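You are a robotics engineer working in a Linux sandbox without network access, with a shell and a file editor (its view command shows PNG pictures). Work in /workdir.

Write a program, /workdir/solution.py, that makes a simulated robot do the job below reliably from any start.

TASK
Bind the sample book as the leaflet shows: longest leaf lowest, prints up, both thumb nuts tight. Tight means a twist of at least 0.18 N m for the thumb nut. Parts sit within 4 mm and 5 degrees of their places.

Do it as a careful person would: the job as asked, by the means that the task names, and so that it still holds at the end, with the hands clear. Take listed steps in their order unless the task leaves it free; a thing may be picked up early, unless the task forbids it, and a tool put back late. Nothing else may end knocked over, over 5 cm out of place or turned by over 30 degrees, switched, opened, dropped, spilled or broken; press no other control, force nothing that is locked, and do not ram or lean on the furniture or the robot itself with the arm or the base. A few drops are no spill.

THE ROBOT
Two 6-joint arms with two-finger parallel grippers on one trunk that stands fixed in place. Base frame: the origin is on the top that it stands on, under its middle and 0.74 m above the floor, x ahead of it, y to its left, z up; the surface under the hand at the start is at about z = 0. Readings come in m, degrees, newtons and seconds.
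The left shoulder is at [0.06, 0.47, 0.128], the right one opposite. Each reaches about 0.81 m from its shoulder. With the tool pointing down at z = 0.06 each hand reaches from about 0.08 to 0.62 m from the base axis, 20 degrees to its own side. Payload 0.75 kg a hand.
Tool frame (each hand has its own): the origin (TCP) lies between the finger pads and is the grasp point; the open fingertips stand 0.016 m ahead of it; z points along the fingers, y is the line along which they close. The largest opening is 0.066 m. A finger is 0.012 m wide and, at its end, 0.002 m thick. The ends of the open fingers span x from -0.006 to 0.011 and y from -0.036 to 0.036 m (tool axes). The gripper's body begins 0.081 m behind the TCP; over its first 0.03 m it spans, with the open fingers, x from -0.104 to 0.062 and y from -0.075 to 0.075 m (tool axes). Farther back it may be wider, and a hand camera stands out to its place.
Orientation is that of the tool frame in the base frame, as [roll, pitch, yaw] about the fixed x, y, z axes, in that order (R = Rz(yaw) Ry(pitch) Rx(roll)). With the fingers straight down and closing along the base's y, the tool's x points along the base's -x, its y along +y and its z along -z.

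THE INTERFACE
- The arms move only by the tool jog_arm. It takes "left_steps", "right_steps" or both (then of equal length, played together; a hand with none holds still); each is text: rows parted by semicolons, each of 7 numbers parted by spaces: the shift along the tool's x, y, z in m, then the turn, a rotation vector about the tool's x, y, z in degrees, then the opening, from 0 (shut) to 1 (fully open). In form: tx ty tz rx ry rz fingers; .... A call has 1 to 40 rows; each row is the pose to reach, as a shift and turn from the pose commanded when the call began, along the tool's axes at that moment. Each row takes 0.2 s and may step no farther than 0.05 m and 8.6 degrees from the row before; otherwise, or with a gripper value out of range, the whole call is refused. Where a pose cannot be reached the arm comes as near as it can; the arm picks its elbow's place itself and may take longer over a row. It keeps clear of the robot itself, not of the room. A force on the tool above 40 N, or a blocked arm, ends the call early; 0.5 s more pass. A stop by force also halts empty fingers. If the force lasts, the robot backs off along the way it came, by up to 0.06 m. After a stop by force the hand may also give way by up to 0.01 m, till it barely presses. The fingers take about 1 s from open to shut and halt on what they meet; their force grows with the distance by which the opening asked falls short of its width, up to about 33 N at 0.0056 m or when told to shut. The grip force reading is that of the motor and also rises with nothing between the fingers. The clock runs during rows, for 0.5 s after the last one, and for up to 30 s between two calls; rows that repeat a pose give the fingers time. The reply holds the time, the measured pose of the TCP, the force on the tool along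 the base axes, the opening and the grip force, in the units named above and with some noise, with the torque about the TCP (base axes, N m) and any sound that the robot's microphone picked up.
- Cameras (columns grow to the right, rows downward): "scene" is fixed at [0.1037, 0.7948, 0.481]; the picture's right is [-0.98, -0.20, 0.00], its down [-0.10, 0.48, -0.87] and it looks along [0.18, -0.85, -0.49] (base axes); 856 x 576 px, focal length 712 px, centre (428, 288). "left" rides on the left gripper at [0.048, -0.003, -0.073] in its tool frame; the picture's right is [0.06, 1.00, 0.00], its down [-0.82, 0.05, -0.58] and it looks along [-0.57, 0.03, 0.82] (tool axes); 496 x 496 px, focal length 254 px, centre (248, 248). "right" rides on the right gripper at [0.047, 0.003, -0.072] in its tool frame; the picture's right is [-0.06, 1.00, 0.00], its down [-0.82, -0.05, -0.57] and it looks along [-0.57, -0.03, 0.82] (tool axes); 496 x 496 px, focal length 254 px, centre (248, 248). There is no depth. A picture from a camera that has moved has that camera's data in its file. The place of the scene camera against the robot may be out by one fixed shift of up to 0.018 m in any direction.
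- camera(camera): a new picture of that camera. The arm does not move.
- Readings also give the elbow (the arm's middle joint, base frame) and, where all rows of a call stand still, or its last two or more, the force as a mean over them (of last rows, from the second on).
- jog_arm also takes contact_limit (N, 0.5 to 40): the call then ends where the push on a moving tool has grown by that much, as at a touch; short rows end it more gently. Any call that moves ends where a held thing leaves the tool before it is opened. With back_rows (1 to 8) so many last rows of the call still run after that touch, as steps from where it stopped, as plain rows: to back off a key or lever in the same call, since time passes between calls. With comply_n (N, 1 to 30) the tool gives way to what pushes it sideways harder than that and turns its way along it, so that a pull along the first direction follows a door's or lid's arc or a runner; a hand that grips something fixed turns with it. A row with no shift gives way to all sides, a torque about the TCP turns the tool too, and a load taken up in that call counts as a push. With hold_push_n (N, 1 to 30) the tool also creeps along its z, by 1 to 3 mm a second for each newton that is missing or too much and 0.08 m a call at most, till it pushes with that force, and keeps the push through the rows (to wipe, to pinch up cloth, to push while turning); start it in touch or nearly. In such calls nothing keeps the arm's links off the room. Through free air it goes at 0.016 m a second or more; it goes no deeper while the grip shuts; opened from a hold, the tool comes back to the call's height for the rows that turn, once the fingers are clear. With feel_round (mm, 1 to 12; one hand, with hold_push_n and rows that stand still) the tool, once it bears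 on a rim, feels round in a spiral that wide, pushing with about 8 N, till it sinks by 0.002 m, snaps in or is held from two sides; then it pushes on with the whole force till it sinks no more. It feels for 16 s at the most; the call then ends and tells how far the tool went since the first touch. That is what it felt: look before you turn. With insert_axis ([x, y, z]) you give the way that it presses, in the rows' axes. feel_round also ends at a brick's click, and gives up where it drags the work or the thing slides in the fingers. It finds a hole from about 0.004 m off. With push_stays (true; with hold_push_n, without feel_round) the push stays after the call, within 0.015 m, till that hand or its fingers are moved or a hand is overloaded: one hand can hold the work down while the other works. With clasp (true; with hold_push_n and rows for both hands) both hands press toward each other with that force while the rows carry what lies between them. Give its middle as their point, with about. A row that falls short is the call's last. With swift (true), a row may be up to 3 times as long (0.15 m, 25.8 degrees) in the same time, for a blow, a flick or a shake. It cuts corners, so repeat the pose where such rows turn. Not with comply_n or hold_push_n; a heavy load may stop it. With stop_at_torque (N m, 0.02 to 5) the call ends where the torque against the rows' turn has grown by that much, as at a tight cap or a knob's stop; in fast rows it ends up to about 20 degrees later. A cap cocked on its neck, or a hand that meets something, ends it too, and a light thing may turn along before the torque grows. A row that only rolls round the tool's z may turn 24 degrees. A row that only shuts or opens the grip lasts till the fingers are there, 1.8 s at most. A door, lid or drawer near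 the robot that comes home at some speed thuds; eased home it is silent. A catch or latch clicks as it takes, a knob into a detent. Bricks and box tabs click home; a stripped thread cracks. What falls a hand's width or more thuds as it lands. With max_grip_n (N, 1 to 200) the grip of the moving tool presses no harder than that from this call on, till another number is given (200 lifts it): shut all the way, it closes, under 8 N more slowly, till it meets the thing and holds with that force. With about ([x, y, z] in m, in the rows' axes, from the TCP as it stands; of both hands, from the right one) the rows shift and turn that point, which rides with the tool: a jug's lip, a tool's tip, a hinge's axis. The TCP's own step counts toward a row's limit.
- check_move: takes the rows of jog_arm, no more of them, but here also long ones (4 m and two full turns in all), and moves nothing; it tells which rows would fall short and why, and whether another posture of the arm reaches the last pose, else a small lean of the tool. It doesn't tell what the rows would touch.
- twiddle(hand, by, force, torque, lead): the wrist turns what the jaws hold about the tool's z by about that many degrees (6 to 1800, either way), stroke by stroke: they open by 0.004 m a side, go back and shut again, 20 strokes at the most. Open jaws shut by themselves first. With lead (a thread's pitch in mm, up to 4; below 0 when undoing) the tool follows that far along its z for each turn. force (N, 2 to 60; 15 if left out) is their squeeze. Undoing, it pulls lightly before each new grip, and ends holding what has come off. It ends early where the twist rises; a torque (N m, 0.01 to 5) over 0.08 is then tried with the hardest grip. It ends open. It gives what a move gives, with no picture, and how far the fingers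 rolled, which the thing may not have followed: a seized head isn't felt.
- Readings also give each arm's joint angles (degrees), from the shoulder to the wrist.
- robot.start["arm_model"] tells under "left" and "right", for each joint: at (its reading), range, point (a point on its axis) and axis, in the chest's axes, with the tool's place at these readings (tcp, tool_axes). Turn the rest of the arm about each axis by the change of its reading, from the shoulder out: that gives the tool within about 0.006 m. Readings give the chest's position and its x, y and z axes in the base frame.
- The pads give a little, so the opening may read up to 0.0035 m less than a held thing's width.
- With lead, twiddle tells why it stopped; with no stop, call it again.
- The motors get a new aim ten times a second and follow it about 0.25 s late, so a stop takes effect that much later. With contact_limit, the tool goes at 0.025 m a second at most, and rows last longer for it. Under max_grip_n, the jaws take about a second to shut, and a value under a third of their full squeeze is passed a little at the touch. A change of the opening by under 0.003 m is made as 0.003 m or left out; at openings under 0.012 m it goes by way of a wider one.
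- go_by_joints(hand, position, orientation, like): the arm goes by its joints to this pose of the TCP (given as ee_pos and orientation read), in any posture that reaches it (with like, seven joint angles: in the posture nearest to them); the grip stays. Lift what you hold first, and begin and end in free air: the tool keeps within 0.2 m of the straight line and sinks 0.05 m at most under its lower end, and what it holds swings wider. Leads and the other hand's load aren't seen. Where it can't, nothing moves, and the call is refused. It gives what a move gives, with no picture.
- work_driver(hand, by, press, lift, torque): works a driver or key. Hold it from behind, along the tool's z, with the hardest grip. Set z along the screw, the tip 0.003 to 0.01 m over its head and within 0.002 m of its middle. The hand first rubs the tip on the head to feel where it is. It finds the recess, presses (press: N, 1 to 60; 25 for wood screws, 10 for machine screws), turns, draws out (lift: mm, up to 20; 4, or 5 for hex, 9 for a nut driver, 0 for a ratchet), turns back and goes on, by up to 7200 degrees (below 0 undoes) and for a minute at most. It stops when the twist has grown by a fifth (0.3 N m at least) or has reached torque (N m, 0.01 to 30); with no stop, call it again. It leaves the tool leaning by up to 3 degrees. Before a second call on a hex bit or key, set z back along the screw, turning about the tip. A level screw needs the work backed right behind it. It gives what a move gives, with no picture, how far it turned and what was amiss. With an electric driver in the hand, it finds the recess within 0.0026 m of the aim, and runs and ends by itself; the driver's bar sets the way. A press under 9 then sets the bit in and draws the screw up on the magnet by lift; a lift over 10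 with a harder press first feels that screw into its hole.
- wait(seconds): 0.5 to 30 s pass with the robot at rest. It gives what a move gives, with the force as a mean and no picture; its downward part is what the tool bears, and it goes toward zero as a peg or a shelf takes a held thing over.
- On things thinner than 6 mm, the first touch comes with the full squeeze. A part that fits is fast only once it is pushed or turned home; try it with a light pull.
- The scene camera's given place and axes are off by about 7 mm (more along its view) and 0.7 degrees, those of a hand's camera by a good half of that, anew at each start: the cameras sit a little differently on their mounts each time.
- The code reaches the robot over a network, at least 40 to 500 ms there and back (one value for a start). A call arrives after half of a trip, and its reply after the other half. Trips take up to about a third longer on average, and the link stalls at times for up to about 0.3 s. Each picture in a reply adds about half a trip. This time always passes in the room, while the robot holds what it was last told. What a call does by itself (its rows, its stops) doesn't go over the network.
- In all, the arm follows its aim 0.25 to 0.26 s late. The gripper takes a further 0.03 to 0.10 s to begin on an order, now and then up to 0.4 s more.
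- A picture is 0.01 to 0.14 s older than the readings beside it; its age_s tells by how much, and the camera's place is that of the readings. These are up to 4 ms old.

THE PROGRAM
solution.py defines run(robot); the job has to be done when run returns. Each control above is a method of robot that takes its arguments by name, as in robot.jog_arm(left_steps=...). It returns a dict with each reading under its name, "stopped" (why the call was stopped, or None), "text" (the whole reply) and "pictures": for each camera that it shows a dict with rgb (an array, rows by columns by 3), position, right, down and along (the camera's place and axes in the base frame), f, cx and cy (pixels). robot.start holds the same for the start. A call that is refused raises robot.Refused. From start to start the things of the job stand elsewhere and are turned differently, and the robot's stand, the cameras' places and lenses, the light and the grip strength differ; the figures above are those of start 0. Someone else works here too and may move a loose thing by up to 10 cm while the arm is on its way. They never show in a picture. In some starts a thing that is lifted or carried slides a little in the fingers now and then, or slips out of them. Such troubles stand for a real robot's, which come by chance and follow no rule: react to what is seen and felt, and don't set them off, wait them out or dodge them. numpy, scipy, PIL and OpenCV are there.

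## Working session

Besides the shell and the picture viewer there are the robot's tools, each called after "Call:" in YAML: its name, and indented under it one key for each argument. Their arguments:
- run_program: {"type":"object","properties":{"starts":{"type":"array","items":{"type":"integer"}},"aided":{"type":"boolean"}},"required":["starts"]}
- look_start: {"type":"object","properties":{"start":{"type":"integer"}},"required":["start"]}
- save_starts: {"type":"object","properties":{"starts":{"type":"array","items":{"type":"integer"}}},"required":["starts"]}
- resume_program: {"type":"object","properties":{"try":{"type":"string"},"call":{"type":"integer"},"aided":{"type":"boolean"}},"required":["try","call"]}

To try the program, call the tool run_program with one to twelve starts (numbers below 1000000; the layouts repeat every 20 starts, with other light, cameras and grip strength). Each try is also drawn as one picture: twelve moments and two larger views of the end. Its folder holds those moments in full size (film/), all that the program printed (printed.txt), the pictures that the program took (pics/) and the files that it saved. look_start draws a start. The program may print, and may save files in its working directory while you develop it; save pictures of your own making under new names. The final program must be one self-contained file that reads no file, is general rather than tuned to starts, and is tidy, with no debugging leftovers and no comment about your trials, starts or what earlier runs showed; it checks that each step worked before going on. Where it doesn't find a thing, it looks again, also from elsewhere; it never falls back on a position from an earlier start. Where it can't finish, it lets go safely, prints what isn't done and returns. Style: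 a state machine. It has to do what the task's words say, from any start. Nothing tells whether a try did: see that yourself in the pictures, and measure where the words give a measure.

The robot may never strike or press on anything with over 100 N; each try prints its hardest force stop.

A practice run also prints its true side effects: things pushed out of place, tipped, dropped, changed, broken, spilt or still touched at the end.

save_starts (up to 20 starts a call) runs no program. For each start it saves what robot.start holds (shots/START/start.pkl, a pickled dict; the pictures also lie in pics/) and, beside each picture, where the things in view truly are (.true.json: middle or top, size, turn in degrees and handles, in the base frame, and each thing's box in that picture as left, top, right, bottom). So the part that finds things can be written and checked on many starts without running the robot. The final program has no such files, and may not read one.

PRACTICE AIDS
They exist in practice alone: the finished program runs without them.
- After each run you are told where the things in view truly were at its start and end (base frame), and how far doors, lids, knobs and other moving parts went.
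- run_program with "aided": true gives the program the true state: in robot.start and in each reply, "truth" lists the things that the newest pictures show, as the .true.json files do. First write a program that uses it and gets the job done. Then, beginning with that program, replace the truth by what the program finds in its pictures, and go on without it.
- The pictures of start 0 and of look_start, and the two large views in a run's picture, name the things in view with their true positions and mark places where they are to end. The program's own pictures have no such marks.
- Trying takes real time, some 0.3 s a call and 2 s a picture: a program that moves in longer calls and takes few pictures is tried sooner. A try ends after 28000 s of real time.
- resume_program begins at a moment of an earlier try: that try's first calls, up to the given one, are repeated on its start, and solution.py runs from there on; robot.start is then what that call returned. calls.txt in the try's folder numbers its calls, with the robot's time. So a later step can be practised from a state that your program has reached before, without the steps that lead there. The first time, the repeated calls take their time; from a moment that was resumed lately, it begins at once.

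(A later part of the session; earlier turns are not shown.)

```bash
cd /workdir; cat src/e_scene.py src/f_find.py
```

```text
# ---------------------------------------------------------------- the things of the job

POST_LINE, POST_X, PIN_X = -92.0, 43.0, 15.0
POST_TOP, PIN_TOP = 56.6, 45.0
LEAF_LENGTHS = {"blue": 212, "red": 194, "green": 176, "purple": 158,
                "yellow": 140, "grey": 122, "pink": 104, "cream": 86}
RAIL_TOP = 14.0

# The mean hue of each face (red less green, yellow less blue) lies on a line from glare to shade.
HUES = {"blue": [(-.018, -.049), (.004, -.018)], "red": [(.15, .14), (.4, .3)], "green": [(-.017, .11), (-.027, .23)],
        "purple": [(.068, -.057), (.115, -.015)], "yellow": [(.03, .22), (.16, .43)], "grey": [(0, .015), (.03, .06)],
        "pink": [(-.01, -.004), (.12, .078)], "cream": [(0, 0), (.025, .066)], "bar": [(.08, .168), (.26, .275)],
        "nut": [(-.035, .023), (.2, .39)], "collar": [(-.018, .04), (.2, .31)]}


def hue_distance(rgb, name):
    red, green, blue = np.moveaxis(rgb / (rgb.sum(-1, keepdims=True) + 1e-3), -1, 0)
    first, last = np.array(HUES[name], np.float32)
    hue, line = np.stack([red - green, (red + green) / 2 - blue], -1) - first, last - first
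    return np.linalg.norm(hue - np.clip(hue @ line / (line @ line), 0, 1)[..., None] * line, axis=-1)


class Solid:
    """A box, given by two corners in its own frame, or the upright cylinder within it."""

    def __init__(self, pose, low, high, cylinder=False):
        self.pose, self.low, self.high, self.round = pose, np.array(low, float), np.array(high, float), cylinder

    def corners(self, pose=None, margin=0.0):
        return apply(self.pose if pose is None else pose, box_corners(self.low - margin, self.high + margin))

    def distance(self, points):
        local = apply(inverse(self.pose), points)
        gap = np.maximum(self.low - local, local - self.high)
        if self.round:
            gap[..., :2] = np.stack([np.hypot(local[..., 0], local[..., 1]) - self.high[0], gap[..., 0] - 1e3], -1)
        return np.linalg.norm(np.maximum(gap, 0), axis=-1) + np.minimum(gap.max(-1), 0)


class Part(Solid):
    """A loose part. Its origin lies in its underside, midway between its holes (x, y, radius)."""

    def __init__(self, kind, name, low, high, holes, seat):
        super().__init__(None, low, high, cylinder=kind in ("collar", "nut"))
        self.kind, self.name, self.holes, self.seat = kind, name, holes, seat
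        self.height, self.width = self.high[2], 2 * self.high[1]
        self.middle = (self.low + self.high) / 2
        self.gape = min(OPENING, self.width + 20)
        self.entry = PIN_TOP if kind == "leaf" else POST_TOP
        self.placed = False
        self.lost_at, self.missed_at = None, []

    def __str__(self):
        return f"{self.name} leaf" if self.kind == "leaf" else self.name

    def reversed(self, pose):
        """The pose with the ends changed over."""
        return pose @ flat(2 * self.middle[0], 0, 0, 180)

    def alike(self, pose):
        """The poses that look the same from above as this one."""
        step = 360 if self.kind == "leaf" or on_its_side(pose) else 15 if self.round else 180
        return [pose @ flat(0, 0, 0, spin) for spin in range(0, 360, step)]

    def toppled(self, pose):
        return False

    def lose(self, near):
        self.pose, self.lost_at = None, near

    def offset(self, pose, goal):
        """How far to the side of their places in goal its holes are at this pose."""
        holes = np.array(self.holes) * [1, 1, 0]
        return np.linalg.norm((apply(pose, holes) - apply(goal, holes))[:, :2], axis=1).max()

    def hull(self):
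        """Points round the edges of both faces."""
        rim = self.outline((100, 0, 100))[0][::4, 0]
        return np.r_[rim, rim * [1, 1, 0]]

    def outline(self, eye):
        """Strokes round the face, round its holes and along what else is seen from eye."""
        (x0, y0, _), (x1, y1, top) = self.low, self.high
        rim = strokes([(x0, y0, top), (x1, y0, top), (x1, y1, top), (x0, y1, top), (x0, y0, top)], 3)
        return rim, np.concatenate([arc(x, y, top, r, 360, 0, 14) for x, y, r in self.holes]), NO_STROKES

    def face(self, eye):
        """Points of the face that is turned to the eye, well away from its edges."""
        xs, ys = (np.arange(a + 2.5, b - 2.49, 2) for a, b in zip(self.low[:2], self.high[:2]))
        points = grid(xs, ys, self.height).reshape(-1, 3)
        return points[np.all([np.hypot(*(points[:, :2] - [x, y]).T) > r + 2.5 for x, y, r in self.holes], 0)]


def on_its_side(pose):
    return abs(tilt_of(pose) - 90) < 40


def drum_outline(radius, low, high, eye):
    """Strokes round the nearer end of a cylinder about the z axis, and along its side, as seen from eye."""
    if eye[2] < (low + high) / 2:
        return [part[:, ::-1] * [1, 1, -1] for part in drum_outline(radius, -high, -low, np.multiply(eye, [1, 1, -1]))]
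    bearing = np.degrees(np.arctan2(eye[1], eye[0]))
    half = np.degrees(np.arccos(min(radius / np.hypot(*eye[:2]), .99)))
    foot, up = arc(0, 0, low, radius, bearing - half, bearing + half, round(1.4 * radius)), [0, 0, high - low]
    side = [strokes([foot[0, 0] + up, foot[0, 0]], 2), foot, strokes([foot[-1, 1], foot[-1, 1] + up], 2)]
    end = arc(0, 0, high, radius, 0, 360, round(3.4 * radius)) if eye[2] > high else foot[:, ::-1] + up
    return end, np.concatenate(side)


class RoundPart(Part):
    """A ring, which may stand on a narrower hub."""

    HUB_RADIUS = 7.0

    def __init__(self, kind, radius, height, hub, bore, seat):
        super().__init__(kind, kind, (-radius, -radius, 0), (radius, radius, height), [(0, 0, bore)], seat)
        self.radius, self.hub, self.bore = radius, hub, bore

    def toppled(self, pose):
        return tilt_of(pose) > 50

    def turned_over(self, pose):
        """The pose in the same place with the hub at the other end."""
        middle = (self.height + self.hub * on_its_side(pose)) / 2
        return pose @ twist([180, 0, 0, 0, 0, 2 * middle])

    def hull(self):
        levels = ((self.height, self.radius), (self.hub, self.radius), (0, self.HUB_RADIUS))
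        return np.concatenate([arc(0, 0, z, radius, 0, 360, 12)[:, 0] for z, radius in levels])

    def outline(self, eye):
        rim, side = drum_outline(self.radius, self.hub, self.height, eye)
        hole = arc(0, 0, self.height, self.bore, 360, 0, 20) if eye[2] > 0 else arc(0, 0, 0, self.bore, 0, 360, 20)
        if abs(eye[2]) < .5 * np.hypot(*eye[:2]):
            hole = NO_STROKES
        if self.hub:
            hub = np.concatenate(drum_outline(self.HUB_RADIUS, 0, self.hub, eye))
            points = hub.mean(1)
            passing = points + (eye - points) * ((self.hub - points[:, 2:]) / (eye[2] - points[:, 2:] + 1e-6))
            side = np.concatenate([side, hub[(eye[2] < self.hub) | (np.hypot(*passing[:, :2].T) > self.radius + 1)]])
        return rim, hole, side

    def face(self, eye):
        if abs(eye[2]) < np.hypot(*eye[:2]):
            bearing = np.degrees(np.arctan2(eye[1], eye[0]))
            rings = [(z, self.radius, bearing - 65, bearing + 65) for z in np.arange(self.hub + 1, self.height - .9)]
        else:
            z = self.height if eye[2] > 0 else self.hub
            rings = [(z, radius, 0, 360) for radius in np.arange(self.bore + 1.5, self.radius - 1.4, .7)]
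        return np.concatenate([arc(0, 0, *ring, 36)[:, 0] for ring in rings])


class Sighting(OutlineFit):
    """A part fitted to a picture, with measures (0 to 1) of how well it fits."""

    def __init__(self, part, picture, pose, spread, free=None):
        eye = apply(inverse(pose), picture.camera[:3, 3])
        rim, holes, side = part.outline(eye)
        self.part, self.face = part, part.face(eye)
        if on_its_side(pose):
            spread = np.multiply(spread[2::-1] + spread[:2:-1], [3, 1, 1, 1, 1, 1])
        spread = np.multiply(spread, [1, 1, .01 if part.round else 1, 1, 1, 1])
        super().__init__(picture, picture.free if free is None else free, np.concatenate([rim, holes, side]),
                         self.face, pose, spread)
        colours = self._colours(self.pose, self.face)
        self.hue = float(np.exp(-(hue_distance(colours.mean(0), part.name) / .04) ** 2)) if len(colours) else 0.0
        self.in_view = self.seen[:len(rim) + len(holes)].mean()
        self.evidence = self.hit.sum() - (self.seen & ~self.hit).sum()
        if on_its_side(pose):
            self.fit = self.share()
            self.worth = self.fit ** 2 * self.in_view * np.sqrt(self.hue)
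            self.rim = self.bore = self.pierced = self.ends = self.contrast  #D
            return
        self.rim, self.bore = self.share(slice(len(rim))), self.share(slice(len(rim), len(rim) + len(holes)))
        self.ends = 1.0 if part.round else self._length_fits()
        self.pierced = self.pierced_at(self.pose)
        self.fit = min(self.rim, self.bore if part.round else max(self.bore, .8 * self.pierced))
        self.worth = self.rim * self.in_view * np.sqrt(self.ends * self.hue * self.pierced)

    def either_way_up(self):
        """This sighting of a part with a hub, or one of it turned over where that explains more edges."""
        both = (self.pose, self.part.turned_over(self.pose))
        fits = [Sighting(self.part, self.picture, pose, (1, 1, 2, 1.5, 1.5, 2), self.free) for pose in both]
        return max(self, *fits, key=lambda seen: seen.evidence)

    def _colours(self, pose, points):
        pixels = self.picture.project(apply(pose, points))[None]
        return sample(self.picture.smooth, pixels)[sample(self.free, pixels) > .99]

    def _length_fits(self):
        """Whether the long edges run on to the far end, and the colour changes at both ends."""
        tail = np.abs(self.outline.mean(1)[:, 0] - self.part.low[0] - 8) < 7.5
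        steps = self._step_at(self.part.low[0], -1), self._step_at(self.part.high[0], 1)
        return min(*steps, max(.3, self.share(tail) / .65))

    def _step_at(self, x, outward):
        """How plainly the colour changes across an end."""
        across = np.arange(self.part.low[1] + 2, self.part.high[1] - 1)
        inside, outside = (self._colours(self.pose, grid(x + outward * depths, across, self.part.height).reshape(-1, 3))
                           for depths in (np.arange(-6, -1), np.arange(2, 6)))
        if min(len(inside), len(outside)) < 30:
            return .5
        inside, outside = inside.mean(0) + 20, outside.mean(0) + 20
        change = np.log(inside / outside)
        return float(min(1, max(abs(change.mean()) / .5, np.ptp(change) / .22)) ** 2)

    def pierced_at(self, pose):
        """How foreign to the face the colours are that show where its holes would be at this pose."""
        own = self._colours(pose, self.face[np.abs(self.face[:, 0]) < 55])
        span, level = np.array([-1.5, 0, 1.5]), self.part.height if pose[2, 2] > 0 else 0
        strangeness = []
        for x, y, _ in self.part.holes:
            inside = self._colours(pose, grid(x + span, y + span, level).reshape(-1, 3))
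            if len(inside) and len(own) > 10:
                nearest = np.sort(np.linalg.norm(inside[:, None] - own, axis=2), 1)[:, 5]
                strangeness.append(min(1, 5 * np.mean(nearest / (inside.mean(1) + 60))))
        return float(np.mean(strangeness)) if strangeness else 0.0


def make_parts():
    """All loose parts, in the order in which they go on."""
    pins = [(0, y, 3.3) for y in (-PIN_X, PIN_X)]
    bar_holes = [(-POST_X, 0, 4.8), (-PIN_X, 0, 3.8), (PIN_X, 0, 3.8), (POST_X, 0, 4.8)]

    def seat(x, z, yaw=0):
        return flat(x, POST_LINE, BOARD_TOP + z, yaw)

    return [*(Part("leaf", colour, (14 - length, -27, 0), (14, 27, 3), pins, seat(0, 3 * k, -90))
              for k, (colour, length) in enumerate(LEAF_LENGTHS.items())),
            *(RoundPart("collar", 10, 25, 0, 4.45, seat(x, 0)) for x in (POST_X, -POST_X)),
            Part("bar", "bar", (-56, -12, 0), (56, 12, 10), bar_holes, seat(0, 25)),
            *(RoundPart("nut", 13.85, 14, 4, 4.1, seat(x, 35)) for x in (POST_X, -POST_X))]


@functools.lru_cache(64)
def hand_points(opening):
    """Points on the fingers and the body of a hand, in the tool frame."""
    fingers = [(x, sign * (opening / 2 + y), FINGERTIP - up) for up in (0, 5, 10, 17, 25, 35, 48, 62, 78)
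               for x in np.linspace(-1.4 - .37 * up, 8.6 + .2 * up, 3) for y in (.1 * up, 2.4 + .41 * up)
               for sign in (-1, 1)]
    body = [(x, y, z) for x in (-106, -60, -15, 30, 64) for y in (-76, -25, 25, 76) for z in (-80, -115)]
    camera = list(itertools.product((40, 85), (-30, 30), (-58, -100)))
    upper = list(itertools.product((-122, -70, -20, 35, 90), (-76, -25, 25, 76), (-140, -190)))
    return np.array(fingers + body + camera + upper)


class Scene:
    """What is known of the things on the table."""

    def __init__(self):
        self.parts = make_parts()
        self.posts = [Solid(shifted(x, POST_LINE), (-r, -r, BOARD_TOP), (r, r, top), cylinder=True)
                      for reach, r, top in ((POST_X, 4, POST_TOP), (PIN_X, 2.5, PIN_TOP)) for x in (-reach, reach)]
        self.book = [Solid(np.eye(4), (-x, -y, 0), (x, y, z))
                     for x, y, z in ((58, 118, BOARD_TOP), (72, 90, 10), (40, 132, 10))]
        self.trunk, self.leaflet = [], []
        self.bare = np.zeros((300, 300), bool)

    def _cells(self, points):
        return tuple(np.clip(points[:, :2] / 5 + 150, 0, 299).round().astype(int).T)

    def note_bare(self, points):
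        self.bare[self._cells(points)] = True

    def bare_share(self, points):
        """Share of these points under which the bare table has been seen."""
        return self.bare[self._cells(points)].mean()

    def lying(self, but=None):
        return [part for part in self.parts if part.pose is not None and part is not but]

    def clearance(self, points, but=None, floor=True):
        """Least distance of the points from the table and all that stands on it."""
        low = points[points[:, 2] < POST_TOP + 40]
        gaps = [points[:, 2].min() if floor else 40]
        gaps += [solid.distance(points).min() for solid in self.trunk + self.leaflet]
        if len(low):
            gaps += [solid.distance(low).min() for solid in self.book + self.posts + self.lying(but)]
        return min(gaps)


# ---------------------------------------------------------------- finding things


def correlate(image, kernel):
    return cv2.filter2D(np.float32(image), -1, np.float32(kernel), borderType=cv2.BORDER_CONSTANT)


def peaks(score, count, least, apart):
    """Cells of the highest scores, at least so many cells apart."""
    score, found = score.copy(), []
    while len(found) < count and score.max() > least:
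        found.append(np.unravel_index(score.argmax(), score.shape))
        cv2.circle(score, (int(found[-1][1]), int(found[-1][0])), int(apart), 0, -1)
    return found


class TopView:
    """A picture laid flat on the level z, round about the camera."""

    def __init__(self, picture, free, z, cell, reach=1.1):
        x, y, height = picture.camera[:3, 3]
        span = np.arange(-reach * height, reach * height, cell)
        self.points, self.cell = grid(x + span, y + span, z), cell
        pixels = picture.project(self.points)
        self.free = np.float32(sample(free, pixels) > .99)
        self.rgb = sample(blurred(picture.rgb, max(.4, .4 * cell * picture.focal / height)), pixels)
        colours = picture.rgb[picture.free > 0]
        grey = colours[(colours.max(1) < 1.45 * colours.min(1)) & (np.abs(colours.mean(1) - 100) < 58)]
        self.table = np.median(grey.mean(1)) if len(grey) else 90.0

    def offsets(self, reach):
        span = np.arange(-(reach // self.cell), reach // self.cell + 1) * self.cell
        return grid(span, span, 0)

    def mean(self, image, mask):
        """Mean of the image under the mask at each place, and the share of the mask that is in view."""
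        seen = correlate(self.free, mask / mask.sum())
        return correlate(image * self.free, mask / mask.sum()) / np.maximum(seen, .05), seen

    def bright(self, rgb):
        """How surely these colours are not the bare table's."""
        return np.clip(rgb.max(-1) / self.table * 2.5 - 3.2, 0, 1)

    def bare_points(self):
        grey = self.rgb.max(-1) < 1.5 * self.rgb.min(-1)
        return self.points[(self.free > 0) & grey & (self.bright(self.rgb) < .7)]

    def lumps(self, count):
        """Places where something as large as a round part stands out from even surroundings."""
        radius = np.linalg.norm(self.offsets(26), axis=-1)
        means, scatters = [], []
        for mask in (radius < 9, np.abs(radius - 22) < 3):
            planes = np.log(np.moveaxis(self.rgb, -1, 0) + 20)
            means.append(np.array([self.mean(plane, mask)[0] for plane in planes]))
            squares, seen = self.mean((planes ** 2).sum(0), mask)
            scatters.append(np.maximum(squares - (means[-1] ** 2).sum(0), 0))
        score = np.sqrt(scatters[0] + ((means[0] - means[1]) ** 2).sum(0)) - 1.3 * np.sqrt(scatters[1])
        return [self.points[cell] for cell in peaks(score * (seen > .6) * self.free, count, .2, 20 / self.cell)]

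    def oblongs(self, part, count):
        """Poses at which a patch of a flat part's colour has that part's shape."""
        rgb = blurred(self.rgb, (3.5 if part.kind == "leaf" else 1.5) / self.cell)
        like = self.bright(rgb) * np.exp(-(hue_distance(rgb, part.name) / .045) ** 2) * self.free
        half = (part.high - part.middle)[:2]
        if like.sum() * self.cell ** 2 < half.prod():
            return []
        offsets, yaws, scores = self.offsets(np.hypot(*half) + 12), range(0, 180, 5), []
        for yaw in yaws:
            beyond = (np.abs(apply(flat(0, 0, 0, -yaw), offsets)[..., :2]) - half) / self.cell
            inside = np.clip(.5 - beyond.max(-1), 0, 1)
            sides, ends = (np.clip(4 - beyond.max(-1), 0, 1) * np.clip(beyond[..., k], 0, 1) for k in (1, 0))
            scores.append(correlate(like, inside / inside.sum() - .4 * sides / sides.sum() - .4 * ends / ends.sum()))
        best = np.argmax(scores, 0)
        return [flat(*self.points[cell], yaws[best[cell]]) @ shifted(-part.middle[0], 0, -part.height)
                for cell in peaks(np.max(scores, 0), count, .25, 25 / self.cell)]

    def rings(self, part, count):
        """Poses at which there is a round part's bright ring about a dark hole."""
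        outer, inner = part.high[0], part.holes[0][2]
        offsets = self.offsets(outer + 6)
        radius = np.linalg.norm(offsets, axis=-1)
        level = np.log(self.rgb.max(-1) + 20)
        face = np.abs(radius - (outer + inner) / 2) < (outer - inner) / 2 - 1
        ring, seen = self.mean(level, face)
        rough = np.sqrt(np.maximum(self.mean(level ** 2, face)[0] - ring ** 2, 0))
        hole, around = (self.mean(level, mask)[0] for mask in (radius < inner - 1, np.abs(radius - outer - 3) < 2))
        score = (np.minimum(ring - hole, np.abs(ring - around)) - .5 * rough) * (seen > .95)
        return [flat(*self.points[cell]) @ shifted(z=-part.height) for cell in peaks(score, count, .05, 12 / self.cell)]


def find_leaflet(pictures):
    """The sloping leaflet as a solid, from the front edge of its white sheet; none if it was not seen."""
    edge = []
    for picture in pictures:
        view = TopView(picture, picture.free, 0, 4, reach=1.5)
        paper = (view.rgb.min(-1) > 1.45 * view.table) & (view.rgb.max(-1) < 1.3 * view.rgb.min(-1)) & (view.free > 0)
        labels, count = ndimage.label(ndimage.binary_opening(paper, iterations=1))
        sizes = np.bincount(labels.ravel(), minlength=count + 1) * view.cell ** 2
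        edge.append(view.points[(labels > 0) & (sizes[labels] > 14000)][:, :2])
    edge = np.concatenate(edge)
    edge = edge[edge[:, 0] > BOARD_HALF[0] + 90]
    if len(edge) < 500:
        return []
    rows = np.unique(edge[:, 1] // 10)
    front = np.array([(edge[edge[:, 1] // 10 == row, 0].min(), 10 * row + 5) for row in rows])
    lines = [(x, y, slope) for x, y in front for slope in np.linspace(-.12, .12, 25)]
    on_line = [np.abs(front[:, 0] - x - slope * (front[:, 1] - y)) < 5 for x, y, slope in lines]
    front = front[max(on_line, key=np.sum)]
    slope, offset = np.polyfit(front[:, 1], front[:, 0], 1)
    y, half = (front[0, 1] + front[-1, 1]) / 2, (front[-1, 1] - front[0, 1]) / 2
    half = max(half, 420 - half) + 5
    pose = flat(offset + slope * y - 7, y, 0, -np.degrees(np.arctan(slope))) @ twist([0, 32, 0, 0, 0, 0])
    return [Solid(pose, (0, -half, 0), (150, half, 320))]


def sightings(part, picture, free):
    """Where a part may be in a picture. One that has been lost may also lie on other things, aslant or toppled."""
    astray = part.lost_at is not None
    spread = (3, 3, 3, 3, 3, 5) if astray else (1, 1, 3, 3, 3, 4)
    for level in (0, RAIL_TOP, 2 * RAIL_TOP) if astray else (RAIL_TOP if part.kind == "leaf" else 0,):
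        view = TopView(picture, free, level + part.height, {"leaf": 3.0, "bar": 2.0}.get(part.kind, 1.0))
        for guess in view.rings(part, 4) if part.round else view.oblongs(part, 2):
            seen = Sighting(part, picture, guess, spread, free)
            if part.kind == "leaf" and seen.pierced_at(part.reversed(seen.pose)) > seen.pierced:
                seen = Sighting(part, picture, part.reversed(seen.pose), (1, 1, 1, 1, 1, 2), free)
            yield seen.either_way_up() if astray and part.kind == "nut" and seen.worth > .3 else seen
        if astray and part.round and level <= RAIL_TOP:
            for place in TopView(picture, free, level + part.radius, 1.5).lumps(3):
                guesses = [flat(*place, yaw) @ twist([0, 90, 0, 0, 0, 0]) @ shifted(z=-(part.height + part.hub) / 2)
                           for yaw in range(0, 180, 30)]
                seen = max((Sighting(part, picture, guess, (1.5, 1.5, 4, 2.5, 2.5, 3), free) for guess in guesses),
                           key=lambda seen: seen.worth)
                yield seen.either_way_up()


class Search:
    """Gathers sightings of the parts whose places are not known, and gives them the places of the best."""

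    SURE, LIKELY = .7, .4

    def __init__(self, scene):
        self.scene, self.found = scene, []
        self.sought = self.missing()

    def missing(self):
        return [part for part in self.scene.parts if part.pose is None]

    def read(self, picture):
        scene = self.scene
        known = scene.leaflet + scene.posts + [part for part in scene.lying() if part.kind != "leaf"]
        free = picture.without([solid.corners() for solid in known])
        scene.note_bare(TopView(picture, free, 0, 4).bare_points())
        for part in {part.name: part for part in self.missing()[::-1]}.values():
            self.found += [(seen.worth * self._credit(part, seen.pose), part.name, seen.pose)
                           for seen in sightings(part, picture, free)]
        keep_picture(picture)  #D
        self.accept(self.SURE)

    def _credit(self, part, pose):
        """Less for a place at which a closer look has failed, and for a toppled part off the bare table."""
        missed = any(part.offset(pose, place) < 10 for place in part.missed_at)
        raised = part.toppled(pose) and self.scene.bare_share(apply(pose, part.hull())) < .5
        return .6 ** missed * .8 ** raised

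    def accept(self, least):
        """Shares out the sightings anew, the best first."""
        for part in self.sought:
            part.pose = None
        for worth, name, pose in sorted(self.found, key=lambda sighting: -sighting[0]):
            part = next((part for part in self.missing() if part.name == name), None)
            if part and worth > least and not self._taken(part, pose, worth):
                part.pose = pose
                if least < self.SURE or len(self.sought) == 1: log("   found", part, "%.2f" % worth, pose[:3, 3], "yaw %.0f tilt %.0f" % (yaw_of(pose), tilt_of(pose)))  #D

    def _taken(self, part, pose, worth):
        """Whether the sighting is rather one of another part that lies there."""
        x, y, _ = apply(pose, part.middle)
        may_lie_on_top = part.lost_at is not None and worth > self.SURE
        for other in self.scene.lying():
            if other.distance(np.array([x, y, apply(other.pose, other.middle)[2]])) < 4:
                same = (other.round and part.round) or (other.kind == part.kind and part.offset(pose, other.pose) < 8)
                if same or not may_lie_on_top:
                    return True
        return False
```

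```bash
cd /workdir; cat src/g_plan.py src/h_look.py
```

```text
# ---------------------------------------------------------------- planning

HOVER = 45.0
CRUISE = 72.0
FINGERTIP_CORNERS = np.array([(-1.4, 0, FINGERTIP), (8.6, 0, FINGERTIP)])


def grasp_on(part, along, tip, yaw, pitch):
    """The tool's pose in a part's frame, with the pads at along and their lowest corner at the height tip."""
    tool = pointing_down(0, 0, 0, yaw, pitch)
    pad = apply(tool, (2.5 if pitch else 0, 0, FINGERTIP - (part.height - tip) / 2))
    return shifted(along - pad[0], 0, tip - apply(tool, FINGERTIP_CORNERS)[:, 2].min()) @ tool


def on_book(pose):
    return (np.abs(pose[:2, 3]) < BOARD_HALF).all()


def grasps(part, pose):
    """Ways to hold a part that lies at this pose, the best first."""
    if part.kind == "leaf":
        tips = (0,) if pose[2, 3] < 5 or on_book(pose) else (-3, 0)
        ways = [(along, tip, yaw, pitch) for along in (-45, -62, -90) if along > part.low[0] + 8 for tip in tips
                for pitch in (15, 22, 8, 30, 0, -10) for yaw in (0, 180)]
    elif part.kind == "bar":
        ways = [(0, 2, 0, pitch) for pitch in (0, 10, 20, -10, 30, -20, 40)]
    else:
        ways = [(0, 5 if part.kind == "nut" else 9, 0, pitch) for pitch in (0, 10, 20, 30, 40)]
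    return [grasp_on(part, *way) for way in ways]


def righting_grasps(part):
    """Ways to hold a toppled part, each with the pose over the origin from which it falls into a better one.

    The hand takes the part at one pitch and sets it down at another. A nut that lies upside down is put
    on its edge first.
    """
    pose = part.pose
    turn, left_over = (70, 25) if part.kind == "collar" else (50, 45) if on_its_side(pose) else (82, 105)
    centre = apply(pose, (0, 0, (part.hub + part.height) / 2))
    floor = apply(pose, part.hull())[:, 2].min()
    bearing = np.degrees(np.arctan2(pose[1, 2], pose[0, 2]))
    for mean, way, yaw in itertools.product((1, 6, -4, 11, -9, 17, -15), (-1, 1), (bearing, bearing + 180)):
        first, second = mean - way * turn / 2, mean + way * turn / 2
        tool = pointing_down(*centre, yaw, first) @ shifted(-3.5, 0, 6 - FINGERTIP)
        tool = shifted(z=max(0, floor + 1.5 - apply(tool, FINGERTIP_CORNERS)[:, 2].min())) @ tool
        grasp = inverse(pose) @ tool
        goal = pointing_down(0, 0, 0, 0, second) @ inverse(grasp)
        lowest = min(apply(goal, part.hull())[:, 2].min(), apply(goal @ grasp, FINGERTIP_CORNERS)[:, 2].min() - 1)
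        tilt = tilt_of(goal) if part.hub else min(tilt_of(goal), 180 - tilt_of(goal))
        if tilt < left_over and max(abs(first), abs(second)) < 43:
            yield grasp, shifted(z=2 - lowest) @ goal


class Planner:
    """Chooses grasps, places and ways through the air."""

    def __init__(self, scene, arms):
        self.scene, self.arms = scene, arms

    def room(self, arm, tool):
        """Clearance of the hand at a pose, with what it holds."""
        points = hand_points(round(arm.width))
        if arm.held:
            points = np.r_[points, apply(inverse(arm.grasp), arm.held.hull())]
        return self.scene.clearance(apply(tool, points), arm.held)

    def route(self, arm, goal):
        """Joint readings along a clear way from where the arm is to the goal."""
        end = arm.joints_for(goal)
        wanted = min(14, self.room(arm, arm.tool()) - 1.5, self.room(arm, goal) - 1.5)
        for via, lift in itertools.product(([], [arm.home]), (0, 3, 6, 10, 16, 24)):
            raised = np.array([0, -lift, 0, 0, 0, 0])
            corners = [arm.joints, arm.joints + raised, *via, end + raised, end]
            path = [a + (b - a) * share for a, b in zip(corners, corners[1:])
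                    for share in np.linspace(0, 1, 2 + int(np.abs((b - a) / [2, 2, 2, 5, 5, 6]).max()))[1:]
                    if (a != b).any()]
            if all(self.room(arm, arm.tool(joints)) > wanted for joints in path):
                return path or [end]
        raise Trouble(f"the {arm.side} arm has no clear way")

    def views_of(self, place):
        """Arms and tool poses from which a place is seen from several sides."""
        views = []
        for arm in sorted(self.arms, key=lambda arm: arm.distance(place)):
            for yaw in (180, 90, -90, 0, 135, -135, 45, -45):
                tool = flat(*place[:2, 3], 0, yaw) @ pointing_down(-60, 0, 170, 0, 25)
                if arm.solve(tool, margin=.5) is not None and self.room(arm, tool) > 25:
                    views.append((arm, tool))
        return views[:3]

    def stance(self, arm, part, poses, grasp, opening, rise, margin):
        """Of these poses of a part, the one at which the arm best holds it so; None if it can't.

        With a margin under 1 the joints go nearer to their ends, and the fingertips may brush other things.
        """
        hand, best = hand_points(opening), (-np.inf, None)
        for pose in poses:
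            tool = pose @ grasp
            points = apply(tool, hand)
            room = min(points[hand[:, 2] < -50, 2].min() - 4,
                       *(self.scene.clearance(points + [0, 0, z], part, floor=False) for z in (0, 10, rise)))
            low = arm.solve(tool, margin=margin) if room > 8 * margin - 5.5 else None
            if low is not None and arm.solve(shifted(z=rise) @ tool, low, margin) is not None:
                merit = min(room, 12) + 6 * self.scene.bare_share(points[hand[:, 2] > 0]) - abs(low[5]) / 40
                best = max(best, (merit, pose), key=lambda option: option[0])
        return best[1]

    def move(self, part, start, goal, margin):
        """Arm, grasp and the part's poses at both ends for one move, or None."""
        arms = sorted(self.arms, key=lambda arm: sum(arm.distance(pose) for pose in (start, goal)))
        upright = part.kind == "nut" and goal is part.seat
        above = shifted(z=6 if part.kind == "leaf" else 0)
        for grasp, arm in itertools.product(grasps(part, start)[:1 if upright else None], arms):
            if max(arm.distance(start), arm.distance(goal)) < 800:
                here = self.stance(arm, part, part.alike(start), grasp, part.gape, HOVER, margin)
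                if here is not None:
                    there = self.stance(arm, part, part.alike(above @ goal), grasp, part.width + 8,
                                        CRUISE - goal[2, 3], margin)
                    if there is not None:
                        return arm, grasp, here, inverse(above) @ there
        return None

    def righting_move(self, part, margin):
        """The same for a move that sets a toppled part upright, or nearer to it."""
        arms = sorted(self.arms, key=lambda arm: arm.distance(part.pose))
        for (grasp, goal), arm in itertools.product(righting_grasps(part), arms):
            here = self.stance(arm, part, part.alike(part.pose), grasp, part.gape, HOVER, margin)
            for place in itertools.islice(self.spare_places(part), 0 if here is None else 8):
                goals = [place @ flat(0, 0, 0, yaw) @ goal for yaw in range(0, 360, 20)]
                there = self.stance(arm, part, goals, grasp, part.width + 10, HOVER, margin)
                if there is not None:
                    return arm, grasp, here, there
        return None

    def spare_places(self, part):
        """Places on the bare table near the book that are free for a part, the nearest first."""
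        spots = sorted(itertools.product(range(-175, 226, 25), range(-125, 126, 25)),
                       key=lambda spot: np.hypot(spot[0] - 130, spot[1]))
        around = part.middle + (part.hull() - part.middle) * (1 + 15 / (part.high - part.middle))
        for (x, y), yaw in itertools.product(spots, (0,) if part.round else (90, -90, 0, 45, 135)):
            place = flat(x, y, 0, yaw) @ shifted(-part.middle[0])
            if (self.scene.clearance(apply(place, part.hull()), part, floor=False) > 22
                    and self.scene.bare_share(apply(place, around)) > .9):
                yield place

    def upright_move(self, part, margin):
        """The move of a part to its seat or, where one grasp won't do, to a place on the way."""
        direct = self.move(part, part.pose, part.seat, margin)
        for place in itertools.islice(self.spare_places(part), 0 if direct else 40):
            first = self.move(part, place, part.seat, margin) and self.move(part, part.pose, place, margin)
            if first:
                return first
        return direct

    def plan(self, part):
        """The next move of a part, with as much room as can be had."""
        for margin in (1, .75, .4):
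            move = (self.righting_move if part.toppled(part.pose) else self.upright_move)(part, margin)
            if move:
                return move
        raise Trouble(f"no hand can bring the {part}")

    def roll_range(self, arm):
        """The angles between which the wrist can roll, from where it is, with the hand's body clear."""
        hand = hand_points(OPENING)
        body, ends = hand[hand[:, 2] < -50], []
        for step in np.outer((-5, 5), np.eye(6)[5]):
            joints = arm.joints
            while abs(joints + step)[5] < 150 and self.scene.clearance(apply(arm.tool(joints + step), body)) > 6:
                joints = joints + step
            ends.append(joints[5])
        return ends

    def resting_place(self, arm):
        """Where the arm can set down what it holds, best where that came from."""
        part = arm.held
        for place in itertools.chain([] if on_book(part.pose) else [part.pose], self.spare_places(part)):
            pose = self.stance(arm, part, part.alike(place), arm.grasp, part.width + 8, HOVER, .4)
            if pose is not None:
                return pose
        raise Trouble(f"there is no place to set the {part} down")


# ---------------------------------------------------------------- looking

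BOARD_PLAY = np.diag(np.square([.01, .01, .2, .5, .5, .01]))


def take_print(arm, picture, free, camera, least):
    """Renews the arm's calibration from the print in a picture, if so many square mm of it show."""
    covariance = arm.calibration.camera_covariance()
    camera, information, area = align_print(picture, free, camera, 4 * covariance + BOARD_PLAY,
                                            2 - BOARD_HALF, BOARD_HALF - 2, (1.5, .8, .4))
    noise = np.linalg.inv(information + 1e-6 * np.eye(6)) + np.diag(np.square([.03, .03, .03, .1, .1, .1]))
    miss = untwist(camera @ inverse(arm.calibration.camera(arm.joints)))
    surprise = np.sqrt(miss @ np.linalg.solve(covariance + noise + BOARD_PLAY, miss))
    at = np.array([0, POST_LINE, 50])  #D
    log("   print", int(area), "m %.1f" % surprise, "shift", apply(twist(miss), at) - at, miss[:3])  #D
    if area < least or surprise > 12:
        keep_picture(picture)  #D
        return False
    arm.calibration.observe_camera(camera, noise)
    picture.camera = arm.calibration.camera(arm.joints)
    return True


def look_at_book(arm, scene):
    """A picture over the book, on whose print the arm has just been set right."""
    picture = arm.picture()
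    solids = [solid.corners() for solid in scene.posts + scene.lying(arm.held)]
    if arm.held:
        solids.append(arm.held.corners(arm.tool() @ inverse(arm.grasp), 2))
    free = picture.without(solids)
    if not any(take_print(arm, picture, free, slide_onto_print(picture, free, reach), 600) for reach in (5, 10)):
        raise Trouble("the book back's print was not found")
    return picture


def see(picture, part, tries, either_way_up=False):
    """The part's pose in a picture, from the best of these tries (a pose and its spread each); or None."""
    best = None
    for pose, spread in tries:
        seen = Sighting(part, picture, pose, spread)
        log("   fit", keep_fit(seen), part, "r%.2f b%.2f p%.2f v%.2f e%.2f h%.2f" % (seen.rim, seen.bore, seen.pierced, seen.in_view, seen.ends, seen.hue), untwist(inverse(pose) @ seen.pose))  #D
        if best is None or seen.fit > best.fit + .1:
            best = seen
        if best.fit > .62:
            break
    if either_way_up:
        best = best.either_way_up()
        log("   either", keep_fit(best), best.evidence, "%.2f" % best.fit, "tilt %.0f" % tilt_of(best.pose))  #D
    return best.pose if best.fit > .5 and (part.kind != "leaf" or best.hue > .02) else None


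def see_held(arm, picture):
    """Renews how the part sits in the fingers, where it may have swung about the pads, and gives its pose."""
    part, pads = arm.held, shifted(z=FINGERTIP - 4)
    swung = [arm.tool() @ pads @ twist([0, angle, 0, 0, 0, 0]) @ inverse(arm.grasp @ pads)
             for angle in (0, 10, -10, 20, -20, 35, -35)]
    tries = [(swung[0], (1, 2, 1, 1.5, 1, 1.5))] + [(pose, (3, 6, 3, 5, 3, 4)) for pose in swung]
    pose = see(picture, part, tries) if arm.grips(part) else None
    if pose is None:
        raise Trouble(f"the {part} is not in the fingers as it should be")
    arm.grasp = inverse(pose) @ arm.tool()
    return pose
```

```bash
cd /workdir; cat src/i_job.py; cat dev/shim.py
```

```text
# ---------------------------------------------------------------- the job

# Tool poses (x, y, z, yaw, pitch) of the left hand; those of the right one are their mirror images.
FIRST_VIEWS = [(255, 150, 230, 90, 10), (260, 90, 250, 180, 20), (330, 130, 250, 45, 10)]  # base frame
BOOK_VIEWS = [(0, 30, 140, 90, 15), (20, 30, 130, 180, 10), (-10, 40, 110, -90, 10), (0, 70, 190, -120, 20)]
TABLE_VIEWS = [(x, y, 250, yaw, 25) for x, y, yaw in (  # base frame
    (220, 80, 180), (340, 120, 180), (380, 320, -135), (340, 240, 45), (340, 480, 180), (380, 160, -90),
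    (340, 320, 45), (180, 120, 180), (380, 400, 90), (340, 120, 45), (180, 240, 180), (380, 240, 90))]
AIM_TOLERANCE = {"leaf": 1.3, "bar": 1.0, "collar": .8, "nut": .7}
GRIP_FORCE = 20
SNUG, TIGHT = .1, .26  # twists in N m, beyond the wrist's own friction
MOST_TROUBLES = 9


def view_for(arm, view):
    x, y, z, yaw, pitch = view
    return pointing_down(x, y * arm.sign, z, yaw * arm.sign, pitch)


class Job:
    """The state machine. Each state does one step, checks it, and gives the state that follows."""

    def __init__(self, robot):
        self.robot, self.scene = robot, Scene()
        self.arms = [Arm(robot, side) for side in ("left", "right")]
        self.planner = Planner(self.scene, self.arms)
        self.uncalibrated = list(self.arms)
        self.arm = self.part = self.grasp = self.goal = None
        self.failed, self.troubles = None, 0

    def run(self):
        state = self.calibrate
        while state:
            trace(self, state)  #D
            try:
                state = state()
            except (Trouble, self.robot.Refused) as trouble:
                print(f"While in {state.__name__}: {trouble}")
                log("TROUBLE", state.__name__, trouble, [arm.width for arm in self.arms])  #D
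                self.failed, self.troubles = state, self.troubles + 1
                if self.troubles > MOST_TROUBLES:
                    state = self.give_up
                elif self.arm:
                    state = self.recover

    # ------------------------------------------------------------ moving and looking

    def park(self, arm):
        if np.abs(arm.joints - arm.home).max() > 5:
            arm.follow(self.planner.route(arm, arm.tool(arm.home)))

    def travel(self, arm, goal):
        for other in self.arms:
            if other is not arm:
                self.park(other)
        arm.follow(self.planner.route(arm, goal))

    def pictures_from(self, views):
        for arm, tool in views:
            if arm.solve(tool) is not None and self.planner.room(arm, tool) > 20:
                self.travel(arm, tool)
                yield arm.picture()

    def table_views(self, views, arms=None):
        return [(arm, arm.calibration.base @ view_for(arm, view)) for arm in arms or self.arms for view in views]

    def find_book(self, arm):
        """Finds where the arm's base is in the world, and gives the picture that told it."""
        for view in FIRST_VIEWS:
            arm.calibration = Calibration(arm.chain, CAMERA_MOUNTS[arm.side])
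            arm.follow([arm.joints_for(view_for(arm, view))])
            picture = arm.picture()
            camera, share = find_board(picture)
            if share > .5:
                yaw = yaw_of(camera @ inverse(picture.camera))
                shift = camera[:3, 3] - apply(flat(0, 0, 0, yaw), picture.camera[:3, 3])
                arm.calibration.state[0] = [0, 0, yaw, *shift[:2], 0]
                if take_print(arm, picture, picture.free, camera, 4000):
                    return picture
        raise Trouble("the book back was not found")

    def holding_at(self, height):
        """The tool's pose with the held part over its goal and at this height."""
        return shifted(z=height - self.goal[2, 3]) @ self.goal @ self.arm.grasp

    def held_pose(self):
        pose = see_held(self.arm, look_at_book(self.arm, self.scene))
        log("  at", untwist(inverse(self.goal) @ pose), "z %.1f" % pose[2, 3], "w %.1f" % self.arm.width)  #D
        return pose

    def let_go(self, pose, opening):
        self.part.pose, self.arm.held = pose, None
        self.arm.fingers(min(OPENING, opening))

    def set_on_table(self):
        self.arm.line(self.holding_at(self.goal[2, 3] + 4), 6)
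        self.arm.line(self.holding_at(self.goal[2, 3] - 2), 3, learn=False)
        self.let_go(self.goal, self.part.width + 10)
        self.arm.rise(HOVER)

    def straddle_nut(self, offset):
        """Sets the open fingers round the nut on its post, and gives how far it is above its seat."""
        arm, nut = self.arm, self.part
        arm.fingers(nut.gape)
        if (arm.tool() @ inverse(self.grasp))[2, 3] < self.goal[2, 3] - 2:
            arm.rise(6)
        above = shifted(z=2) @ nut.pose @ self.grasp
        arm.roll(arm.joints_for(above)[5])
        arm.settle(above, 4, 2)
        tries = [(nut.pose, (.5, .5, 1, 1, 1, 2)), (shifted(z=3) @ self.goal, (1, 1, 1, 1.5, 1.5, 4))]
        pose = see(look_at_book(arm, self.scene), nut, tries)
        if pose is None or nut.offset(pose, self.goal) > 2.5:
            raise Trouble("the nut is not on its post")
        nut.pose = shifted(*pose[:3, 3] - self.goal[:3, 3]) @ self.goal
        arm.settle(shifted(z=.5) @ nut.pose @ self.grasp @ shifted(-offset), 1)
        log("  nut", pose[:3, 3] - nut.seat[:3, 3], "hand", untwist(inverse(nut.pose @ self.grasp) @ arm.tool()))  #D
        return pose[2, 3] - self.goal[2, 3]

    def spin_nut(self):
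        """Gives the nut one long stroke of the wrist, and tells whether it met resistance."""
        arm, nut = self.arm, self.part
        first, last = self.planner.roll_range(arm)
        arm.roll(first)
        arm.fingers(0, GRIP_FORCE)
        if not arm.grips(nut):
            raise Trouble("the nut was not gripped")
        resisted = arm.roll(last, sink=THREAD_PITCH + .5, torque=SNUG)
        nut.pose = shifted(z=(first - arm.joints[5]) / 360 * THREAD_PITCH) @ nut.pose
        log("   spun %.0f..%.0f of %.0f torque %.2f w %.1f" % (first, arm.joints[5], last, arm.torque, arm.width), (arm.tool() - nut.pose @ self.grasp)[:3, 3])  #D
        return resisted

    # ------------------------------------------------------------ states: getting ready

    def calibrate(self):
        """Teaches one arm where it is, and where its camera sits, from several views of the book back."""
        for arm in self.arms:
            arm.follow([arm.home])
        arm = self.uncalibrated[0]
        pictures = [self.find_book(arm)]
        for view in BOOK_VIEWS:
            joints = arm.solve(view_for(arm, view), margin=.3)
            if joints is not None:
                arm.follow([joints])
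                pictures.append(arm.picture())
                camera, share = find_board(pictures[-1])
                if share > .3:
                    take_print(arm, pictures[-1], pictures[-1].free, camera, 4000)
        nominal = CAMERA_MOUNTS[arm.side]
        mount = fit_camera_mount(pictures, nominal)
        log(arm.side, "mount row", arm.calibration.state[3], "fingers say", mount is not None and untwist(mount @ inverse(nominal)))  #D
        if mount is not None:
            arm.calibration.observe_row(3, untwist(mount @ inverse(nominal)), [.3, .3, .3, .7, .7, .7])
        arm.mount = twist(arm.calibration.state[3]) @ nominal if mount is None else mount
        self.scene.trunk = [Solid(arm.calibration.base, (-radius, -radius, 0), (radius, radius, top), cylinder=True)
                            for radius, top in ((48, 70), (33, 900))]
        log("base", arm.calibration.state[0])  #D
        self.uncalibrated.remove(arm)
        return self.calibrate if self.uncalibrated else self.survey

    def survey(self):
        """Looks over the table for the leaflet, which stands in the way, and for all parts."""
        pictures = list(self.pictures_from(self.table_views(TABLE_VIEWS[:4], self.arms[::-1])))
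        self.scene.leaflet = find_leaflet(pictures)
        log("leaflet", [(s.pose[:3, 3], yaw_of(s.pose), s.high[1]) for s in self.scene.leaflet])  #D
        search = Search(self.scene)
        while pictures:
            search.read(pictures.pop())
        further = self.pictures_from(self.table_views(TABLE_VIEWS[4:7]) + self.table_views(TABLE_VIEWS[7:]))
        while search.missing() and (picture := next(further, None)):
            search.read(picture)
        search.accept(Search.LIKELY)
        return self.choose

    def search(self):
        """Looks for the part in turn where it was last, and then all over the table."""
        part, search = self.part, Search(self.scene)
        near = [] if part.lost_at is None else self.planner.views_of(part.lost_at)
        for views in (near, self.table_views(TABLE_VIEWS)):
            for picture in self.pictures_from(views):
                search.read(picture)
                if part.pose is not None:
                    return self.choose
            search.accept(Search.LIKELY)
            if part.pose is not None:
                return self.choose
        self.troubles += MOST_TROUBLES // 2
        raise Trouble(f"the {part} was not found")

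    # ------------------------------------------------------------ states: one part after the other

    def choose(self):
        part = next((part for part in self.scene.parts if not part.placed), None)
        if part is not self.part:
            self.part, self.arm, self.troubles = part, None, 0
        if part is None:
            return self.finish
        if self.troubles > MOST_TROUBLES:
            return self.give_up
        if part.pose is None:
            return self.search
        if self.arm and part.kind == "nut" and part.offset(part.pose, part.seat) < 3 and not part.toppled(part.pose):
            return self.run_down
        self.arm, self.grasp, part.pose, self.goal = self.planner.plan(part)
        log("PLAN", part, self.arm.side, "yaw %d tilt %d" % (yaw_of(self.grasp), 180 - tilt_of(self.grasp)), part.pose[:3, 3], "%.0f" % yaw_of(part.pose), self.goal[:3, 3], "%.0f" % yaw_of(self.goal))  #D
        return self.reach

    def reach(self):
        """Lowers the open fingers round the part, by sight."""
        arm, part = self.arm, self.part
        planned = part.pose
        self.travel(arm, shifted(z=HOVER) @ planned @ self.grasp)
        arm.fingers(part.gape)
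        for height, spreads in ((18, [(.7, .7, 3, 4, 4, 4), (3, 3, 5, 9, 9, 7)]),
                                (0, [(.5, .5, 1, 1.5, 1.5, 1.5), (2, 2, 3, 4, 4, 3)])):
            pose = see(arm.picture(), part, [(part.pose, spread) for spread in spreads],
                       either_way_up=part.kind == "nut" and part.lost_at is not None and height > 0)
            if pose is None:
                part.missed_at.append(part.pose)
                part.lose(part.pose)
                raise Trouble(f"the {part} is not where it was")
            part.pose = pose
            if part.offset(pose, planned) > 15 or tilt_of(inverse(planned) @ pose) > 25:
                raise Trouble(f"the {part} has moved")
            arm.line(shifted(z=height) @ pose @ self.grasp, 6)
            log("   miss", untwist(inverse(part.pose) @ arm.tool() @ inverse(self.grasp)))  #D
        arm.settle(part.pose @ self.grasp, 1.2, 3)
        return self.grip

    def grip(self):
        arm, part = self.arm, self.part
        arm.fingers(0, GRIP_FORCE)
        log("   grip width %.1f" % arm.width, untwist(inverse(part.pose) @ arm.tool() @ inverse(self.grasp)))  #D
        if not arm.grips(part):
            raise Trouble(f"the {part} was not gripped")
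        arm.held, arm.grasp = part, self.grasp
        arm.line(shifted(z=HOVER - 10) @ arm.tool())
        if part.toppled(part.pose):
            return self.set_upright
        see_held(arm, arm.picture())
        return self.aim if on_book(self.goal) else self.put_down

    def put_down(self):
        """Sets the part down beside the book, to take it anew."""
        self.travel(self.arm, self.holding_at(self.goal[2, 3] + HOVER))
        with contextlib.suppress(Trouble):
            see_held(self.arm, self.arm.picture())
        self.set_on_table()
        return self.choose

    def set_upright(self):
        """Tilts a toppled part up and lets it settle on the table, where it has to be found anew."""
        self.travel(self.arm, self.holding_at(self.goal[2, 3] + HOVER))
        self.set_on_table()
        self.part.lose(self.goal)
        self.troubles += 1
        return self.choose

    def aim(self):
        """Brings the part's holes just over their pins or posts."""
        arm, part = self.arm, self.part
        self.travel(arm, self.holding_at(CRUISE))
        self.held_pose()
        arm.line(self.holding_at(part.entry + 7), 6)
        self.held_pose()
        for _ in range(4):
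            arm.settle(self.holding_at(part.entry + 3), .6)
            pose = self.held_pose()
            if part.offset(pose, self.goal) < AIM_TOLERANCE[part.kind] and tilt_of(pose) < 2:
                break
        return self.start_nut if part.kind == "nut" else self.slide_on

    def slide_on(self):
        """Lowers the part over its pins or posts, and lets it go just above its seat."""
        arm, part = self.arm, self.part
        for depth in (6, 9):
            arm.line(self.holding_at(part.entry - depth), 2, learn=False)
            if self.held_pose()[2, 3] < part.entry - 3:
                break
        else:
            raise Trouble(f"the {part} does not go on")
        for _ in range(2):
            height = self.goal[2, 3] + 1 + max(0, -apply(arm.grasp, FINGERTIP_CORNERS)[:, 2].min())
            arm.line(self.holding_at(height), 4, learn=False)
            if self.held_pose()[2, 3] < height + 4:
                break
        self.let_go(self.goal, part.width + 8)
        arm.line(self.holding_at(CRUISE - 10))
        return self.inspect

    def inspect(self):
        """Looks from above whether the part is on its seat, or the nut on its post."""
        part = self.part
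        tries = [(self.goal, (1, 1, 2, 1.5, 1.5, 2)), (shifted(z=6) @ self.goal, (3, 3, 3, 3, 3, 6))]
        part.pose = see(look_at_book(self.arm, self.scene), part, tries)
        if part.pose is None:
            part.lose(self.goal)
            raise Trouble(f"the {part} is not on its seat")
        log("  seat", untwist(inverse(self.goal) @ part.pose))  #D
        height = part.pose[2, 3] - self.goal[2, 3]
        if part.offset(part.pose, self.goal) > 3 or (part.kind != "nut" and (height > 3.5 or tilt_of(part.pose) > 4)):
            raise Trouble(f"the {part} does not sit right")
        part.placed = part.kind != "nut"
        part.pose = self.goal if part.placed else shifted(z=height) @ self.goal
        return self.choose

    def start_nut(self):
        """Sets the nut on its post and turns it on to the thread."""
        arm, nut = self.arm, self.part
        arm.line(self.holding_at(nut.entry - 3.5), 2, learn=False)
        if nut.offset(self.held_pose(), self.goal) > 2:
            raise Trouble("the nut has missed its post")
        nut.pose, arm.held = shifted(z=POST_TOP - self.goal[2, 3]) @ self.goal, None
        self.spin_nut()
        return self.run_down

    def run_down(self):
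        """Spins the nut down its post until it meets the bar."""
        resisted = False
        for _ in range(16):
            if self.straddle_nut(.5) < 2.5 and resisted:
                return self.tighten
            resisted = self.spin_nut()
        raise Trouble("the nut does not run down")

    def tighten(self):
        """Turns the nut slowly with the hardest grip until it bears the twist."""
        arm, nut = self.arm, self.part
        for _ in range(4):
            self.straddle_nut(2)
            first, last = self.planner.roll_range(arm)
            arm.roll(min(max(first, last - 90), arm.joints[5]))
            arm.fingers(0)
            start = arm.joints[5]
            resisted = arm.roll(min(last, start + 90), step=2.5, torque=TIGHT)
            log("   tightened %.1f torque %.2f w %.1f" % (arm.joints[5] - start, arm.torque, arm.width), resisted, (arm.tool() - nut.pose @ self.grasp)[:3, 3])  #D
            if resisted and arm.grips(nut) and (arm.tool() @ inverse(self.grasp))[2, 3] > self.goal[2, 3] - 3:
                arm.fingers(nut.gape)
                arm.rise(30)
                nut.placed = True
                return self.choose
        raise Trouble("the nut does not get tight")

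    def finish(self):
        for arm in self.arms:
            self.park(arm)
        print("The book is bound.")
        return None

    # ------------------------------------------------------------ states: when a step has failed

    def recover(self):
        """Gets the hand clear, and goes on from what has become of the part."""
        arm, part = self.arm, self.part
        if arm.held and arm.grips(part):
            arm.rise(max(10, CRUISE - (arm.tool() @ inverse(arm.grasp))[2, 3]))
            if on_book(self.goal) and self.troubles % 2:
                return self.aim
            self.goal = self.planner.resting_place(arm)
            return self.put_down
        below = arm.tool() @ inverse(self.grasp)
        if arm.held:
            arm.held = None
            part.lose(below)
        arm.fingers(max(part.gape, arm.width))
        arm.rise(max(5, CRUISE - below[2, 3]))
        last = part.lost_at if part.pose is None else part.pose
        if on_book(self.goal) and part.offset(last, self.goal) < 15 and self.failed != self.inspect:
            self.travel(arm, shifted(z=CRUISE - self.goal[2, 3]) @ self.goal @ self.grasp)
            return self.inspect
        return self.choose

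    def give_up(self):
        """Lets go of what is held close to the table, gets the hands clear and tells what is left."""
        for arm in self.arms:
            with contextlib.suppress(Trouble, self.robot.Refused):
                if arm.held:
                    self.goal = self.planner.resting_place(arm)
                    self.put_down()
            with contextlib.suppress(Trouble, self.robot.Refused):
                arm.held = None
                arm.fingers(OPENING)
                arm.rise(HOVER)
                self.park(arm)
        print("Not done:", ", ".join(str(part) for part in self.scene.parts if not part.placed) or "parking the hands")
        return None


def run(robot):
    Job(robot).run()
import pickle, time as _time, traceback
np.set_printoptions(suppress=True,linewidth=170,precision=2)
class Rec:
    """records all replies, without pictures"""
    def __init__(s,robot):
        s._r=robot; s.start=robot.start; s.Refused=robot.Refused; s.n=0; s.f=open('calls.pkl','wb'); pickle.dump(('start',{},robot.start),s.f); s.last=robot.start
    def __getattr__(s,name):
        def call(**kw):
            r=getattr(s._r,name)(**kw); s.n+=1
            if 'time_s' in r and 'left_ee_pos' in r: s.last=r
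            if r.get('stopped') and name!='twiddle': log('   STOPPED call',s.n,r['stopped'])
            if 'sound' in r.get('text','').lower() or 'heard' in r.get('text','').lower(): log('   SOUND call',s.n,[l for l in r['text'].splitlines() if 'sound' in l.lower() or 'heard' in l.lower()])
            pickle.dump((name,kw,{k:v for k,v in r.items() if k!='pictures'}),s.f); s.f.flush(); return r
        return call
LOG=open('log.txt','w'); FITF=open('fits.pkl','wb'); STATEF=open('states.pkl','wb'); NFIT=[0]
def log(*a):
    print(*a,file=LOG,flush=True)
def _keep(p,**kw):
    if not hasattr(p,'no'): p.no=NFIT[0]; kw['png']=cv2.imencode('.jpg',p.rgb.astype(np.uint8)[...,::-1],[1,97,cv2.IMWRITE_JPEG_SAMPLING_FACTOR,cv2.IMWRITE_JPEG_SAMPLING_FACTOR_444])[1]; kw['free']=np.packbits(p.free>0)
    pickle.dump(dict(no=p.no,camera=p.camera,focal=p.focal,**kw),FITF); FITF.flush(); NFIT[0]+=1; return NFIT[0]-1
def keep_picture(p): log('   picture',_keep(p),p.camera[:3,3])
def keep_fit(f): return _keep(f.picture,pose=f.pose,start=f.start,name=f.part.name,uv=f.picture.project(apply(f.pose,f.outline.mean(1))).astype(np.float32),seen=f.seen,hit=f.hit)
def freeze(job,state):
    ix=lambda p:None if p is None else job.scene.parts.index(p)
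    sol=lambda L:[(s.pose,s.low,s.high,s.round) for s in L]
    return dict(state=state.__name__,parts=[{k:v for k,v in vars(p).items() if k!='face'} for p in job.scene.parts],trunk=sol(job.scene.trunk),leaflet=sol(job.scene.leaflet),bare=np.packbits(job.scene.bare),
      arms=[dict(K={k:v for k,v in vars(a.calibration).items() if k!='chain'},held=ix(a.held),rest={k:v for k,v in vars(a).items() if k not in('robot','chain','calibration','held')}) for a in job.arms],
      arm=None if job.arm is None else job.arms.index(job.arm),part=ix(job.part),rest={k:v for k,v in vars(job).items() if k not in('robot','scene','arms','planner','arm','part','uncalibrated','failed')})
def trace(job,state):
    r=job.robot; log('==',state.__name__,'call',r.n,'t %.0f'%r.last['time_s']); pickle.dump((r.n,freeze(job,state)),STATEF); STATEF.flush()
def run(robot):
    try: Job(Rec(robot)).run()
    except Exception: log(traceback.format_exc()); print('exception')
```

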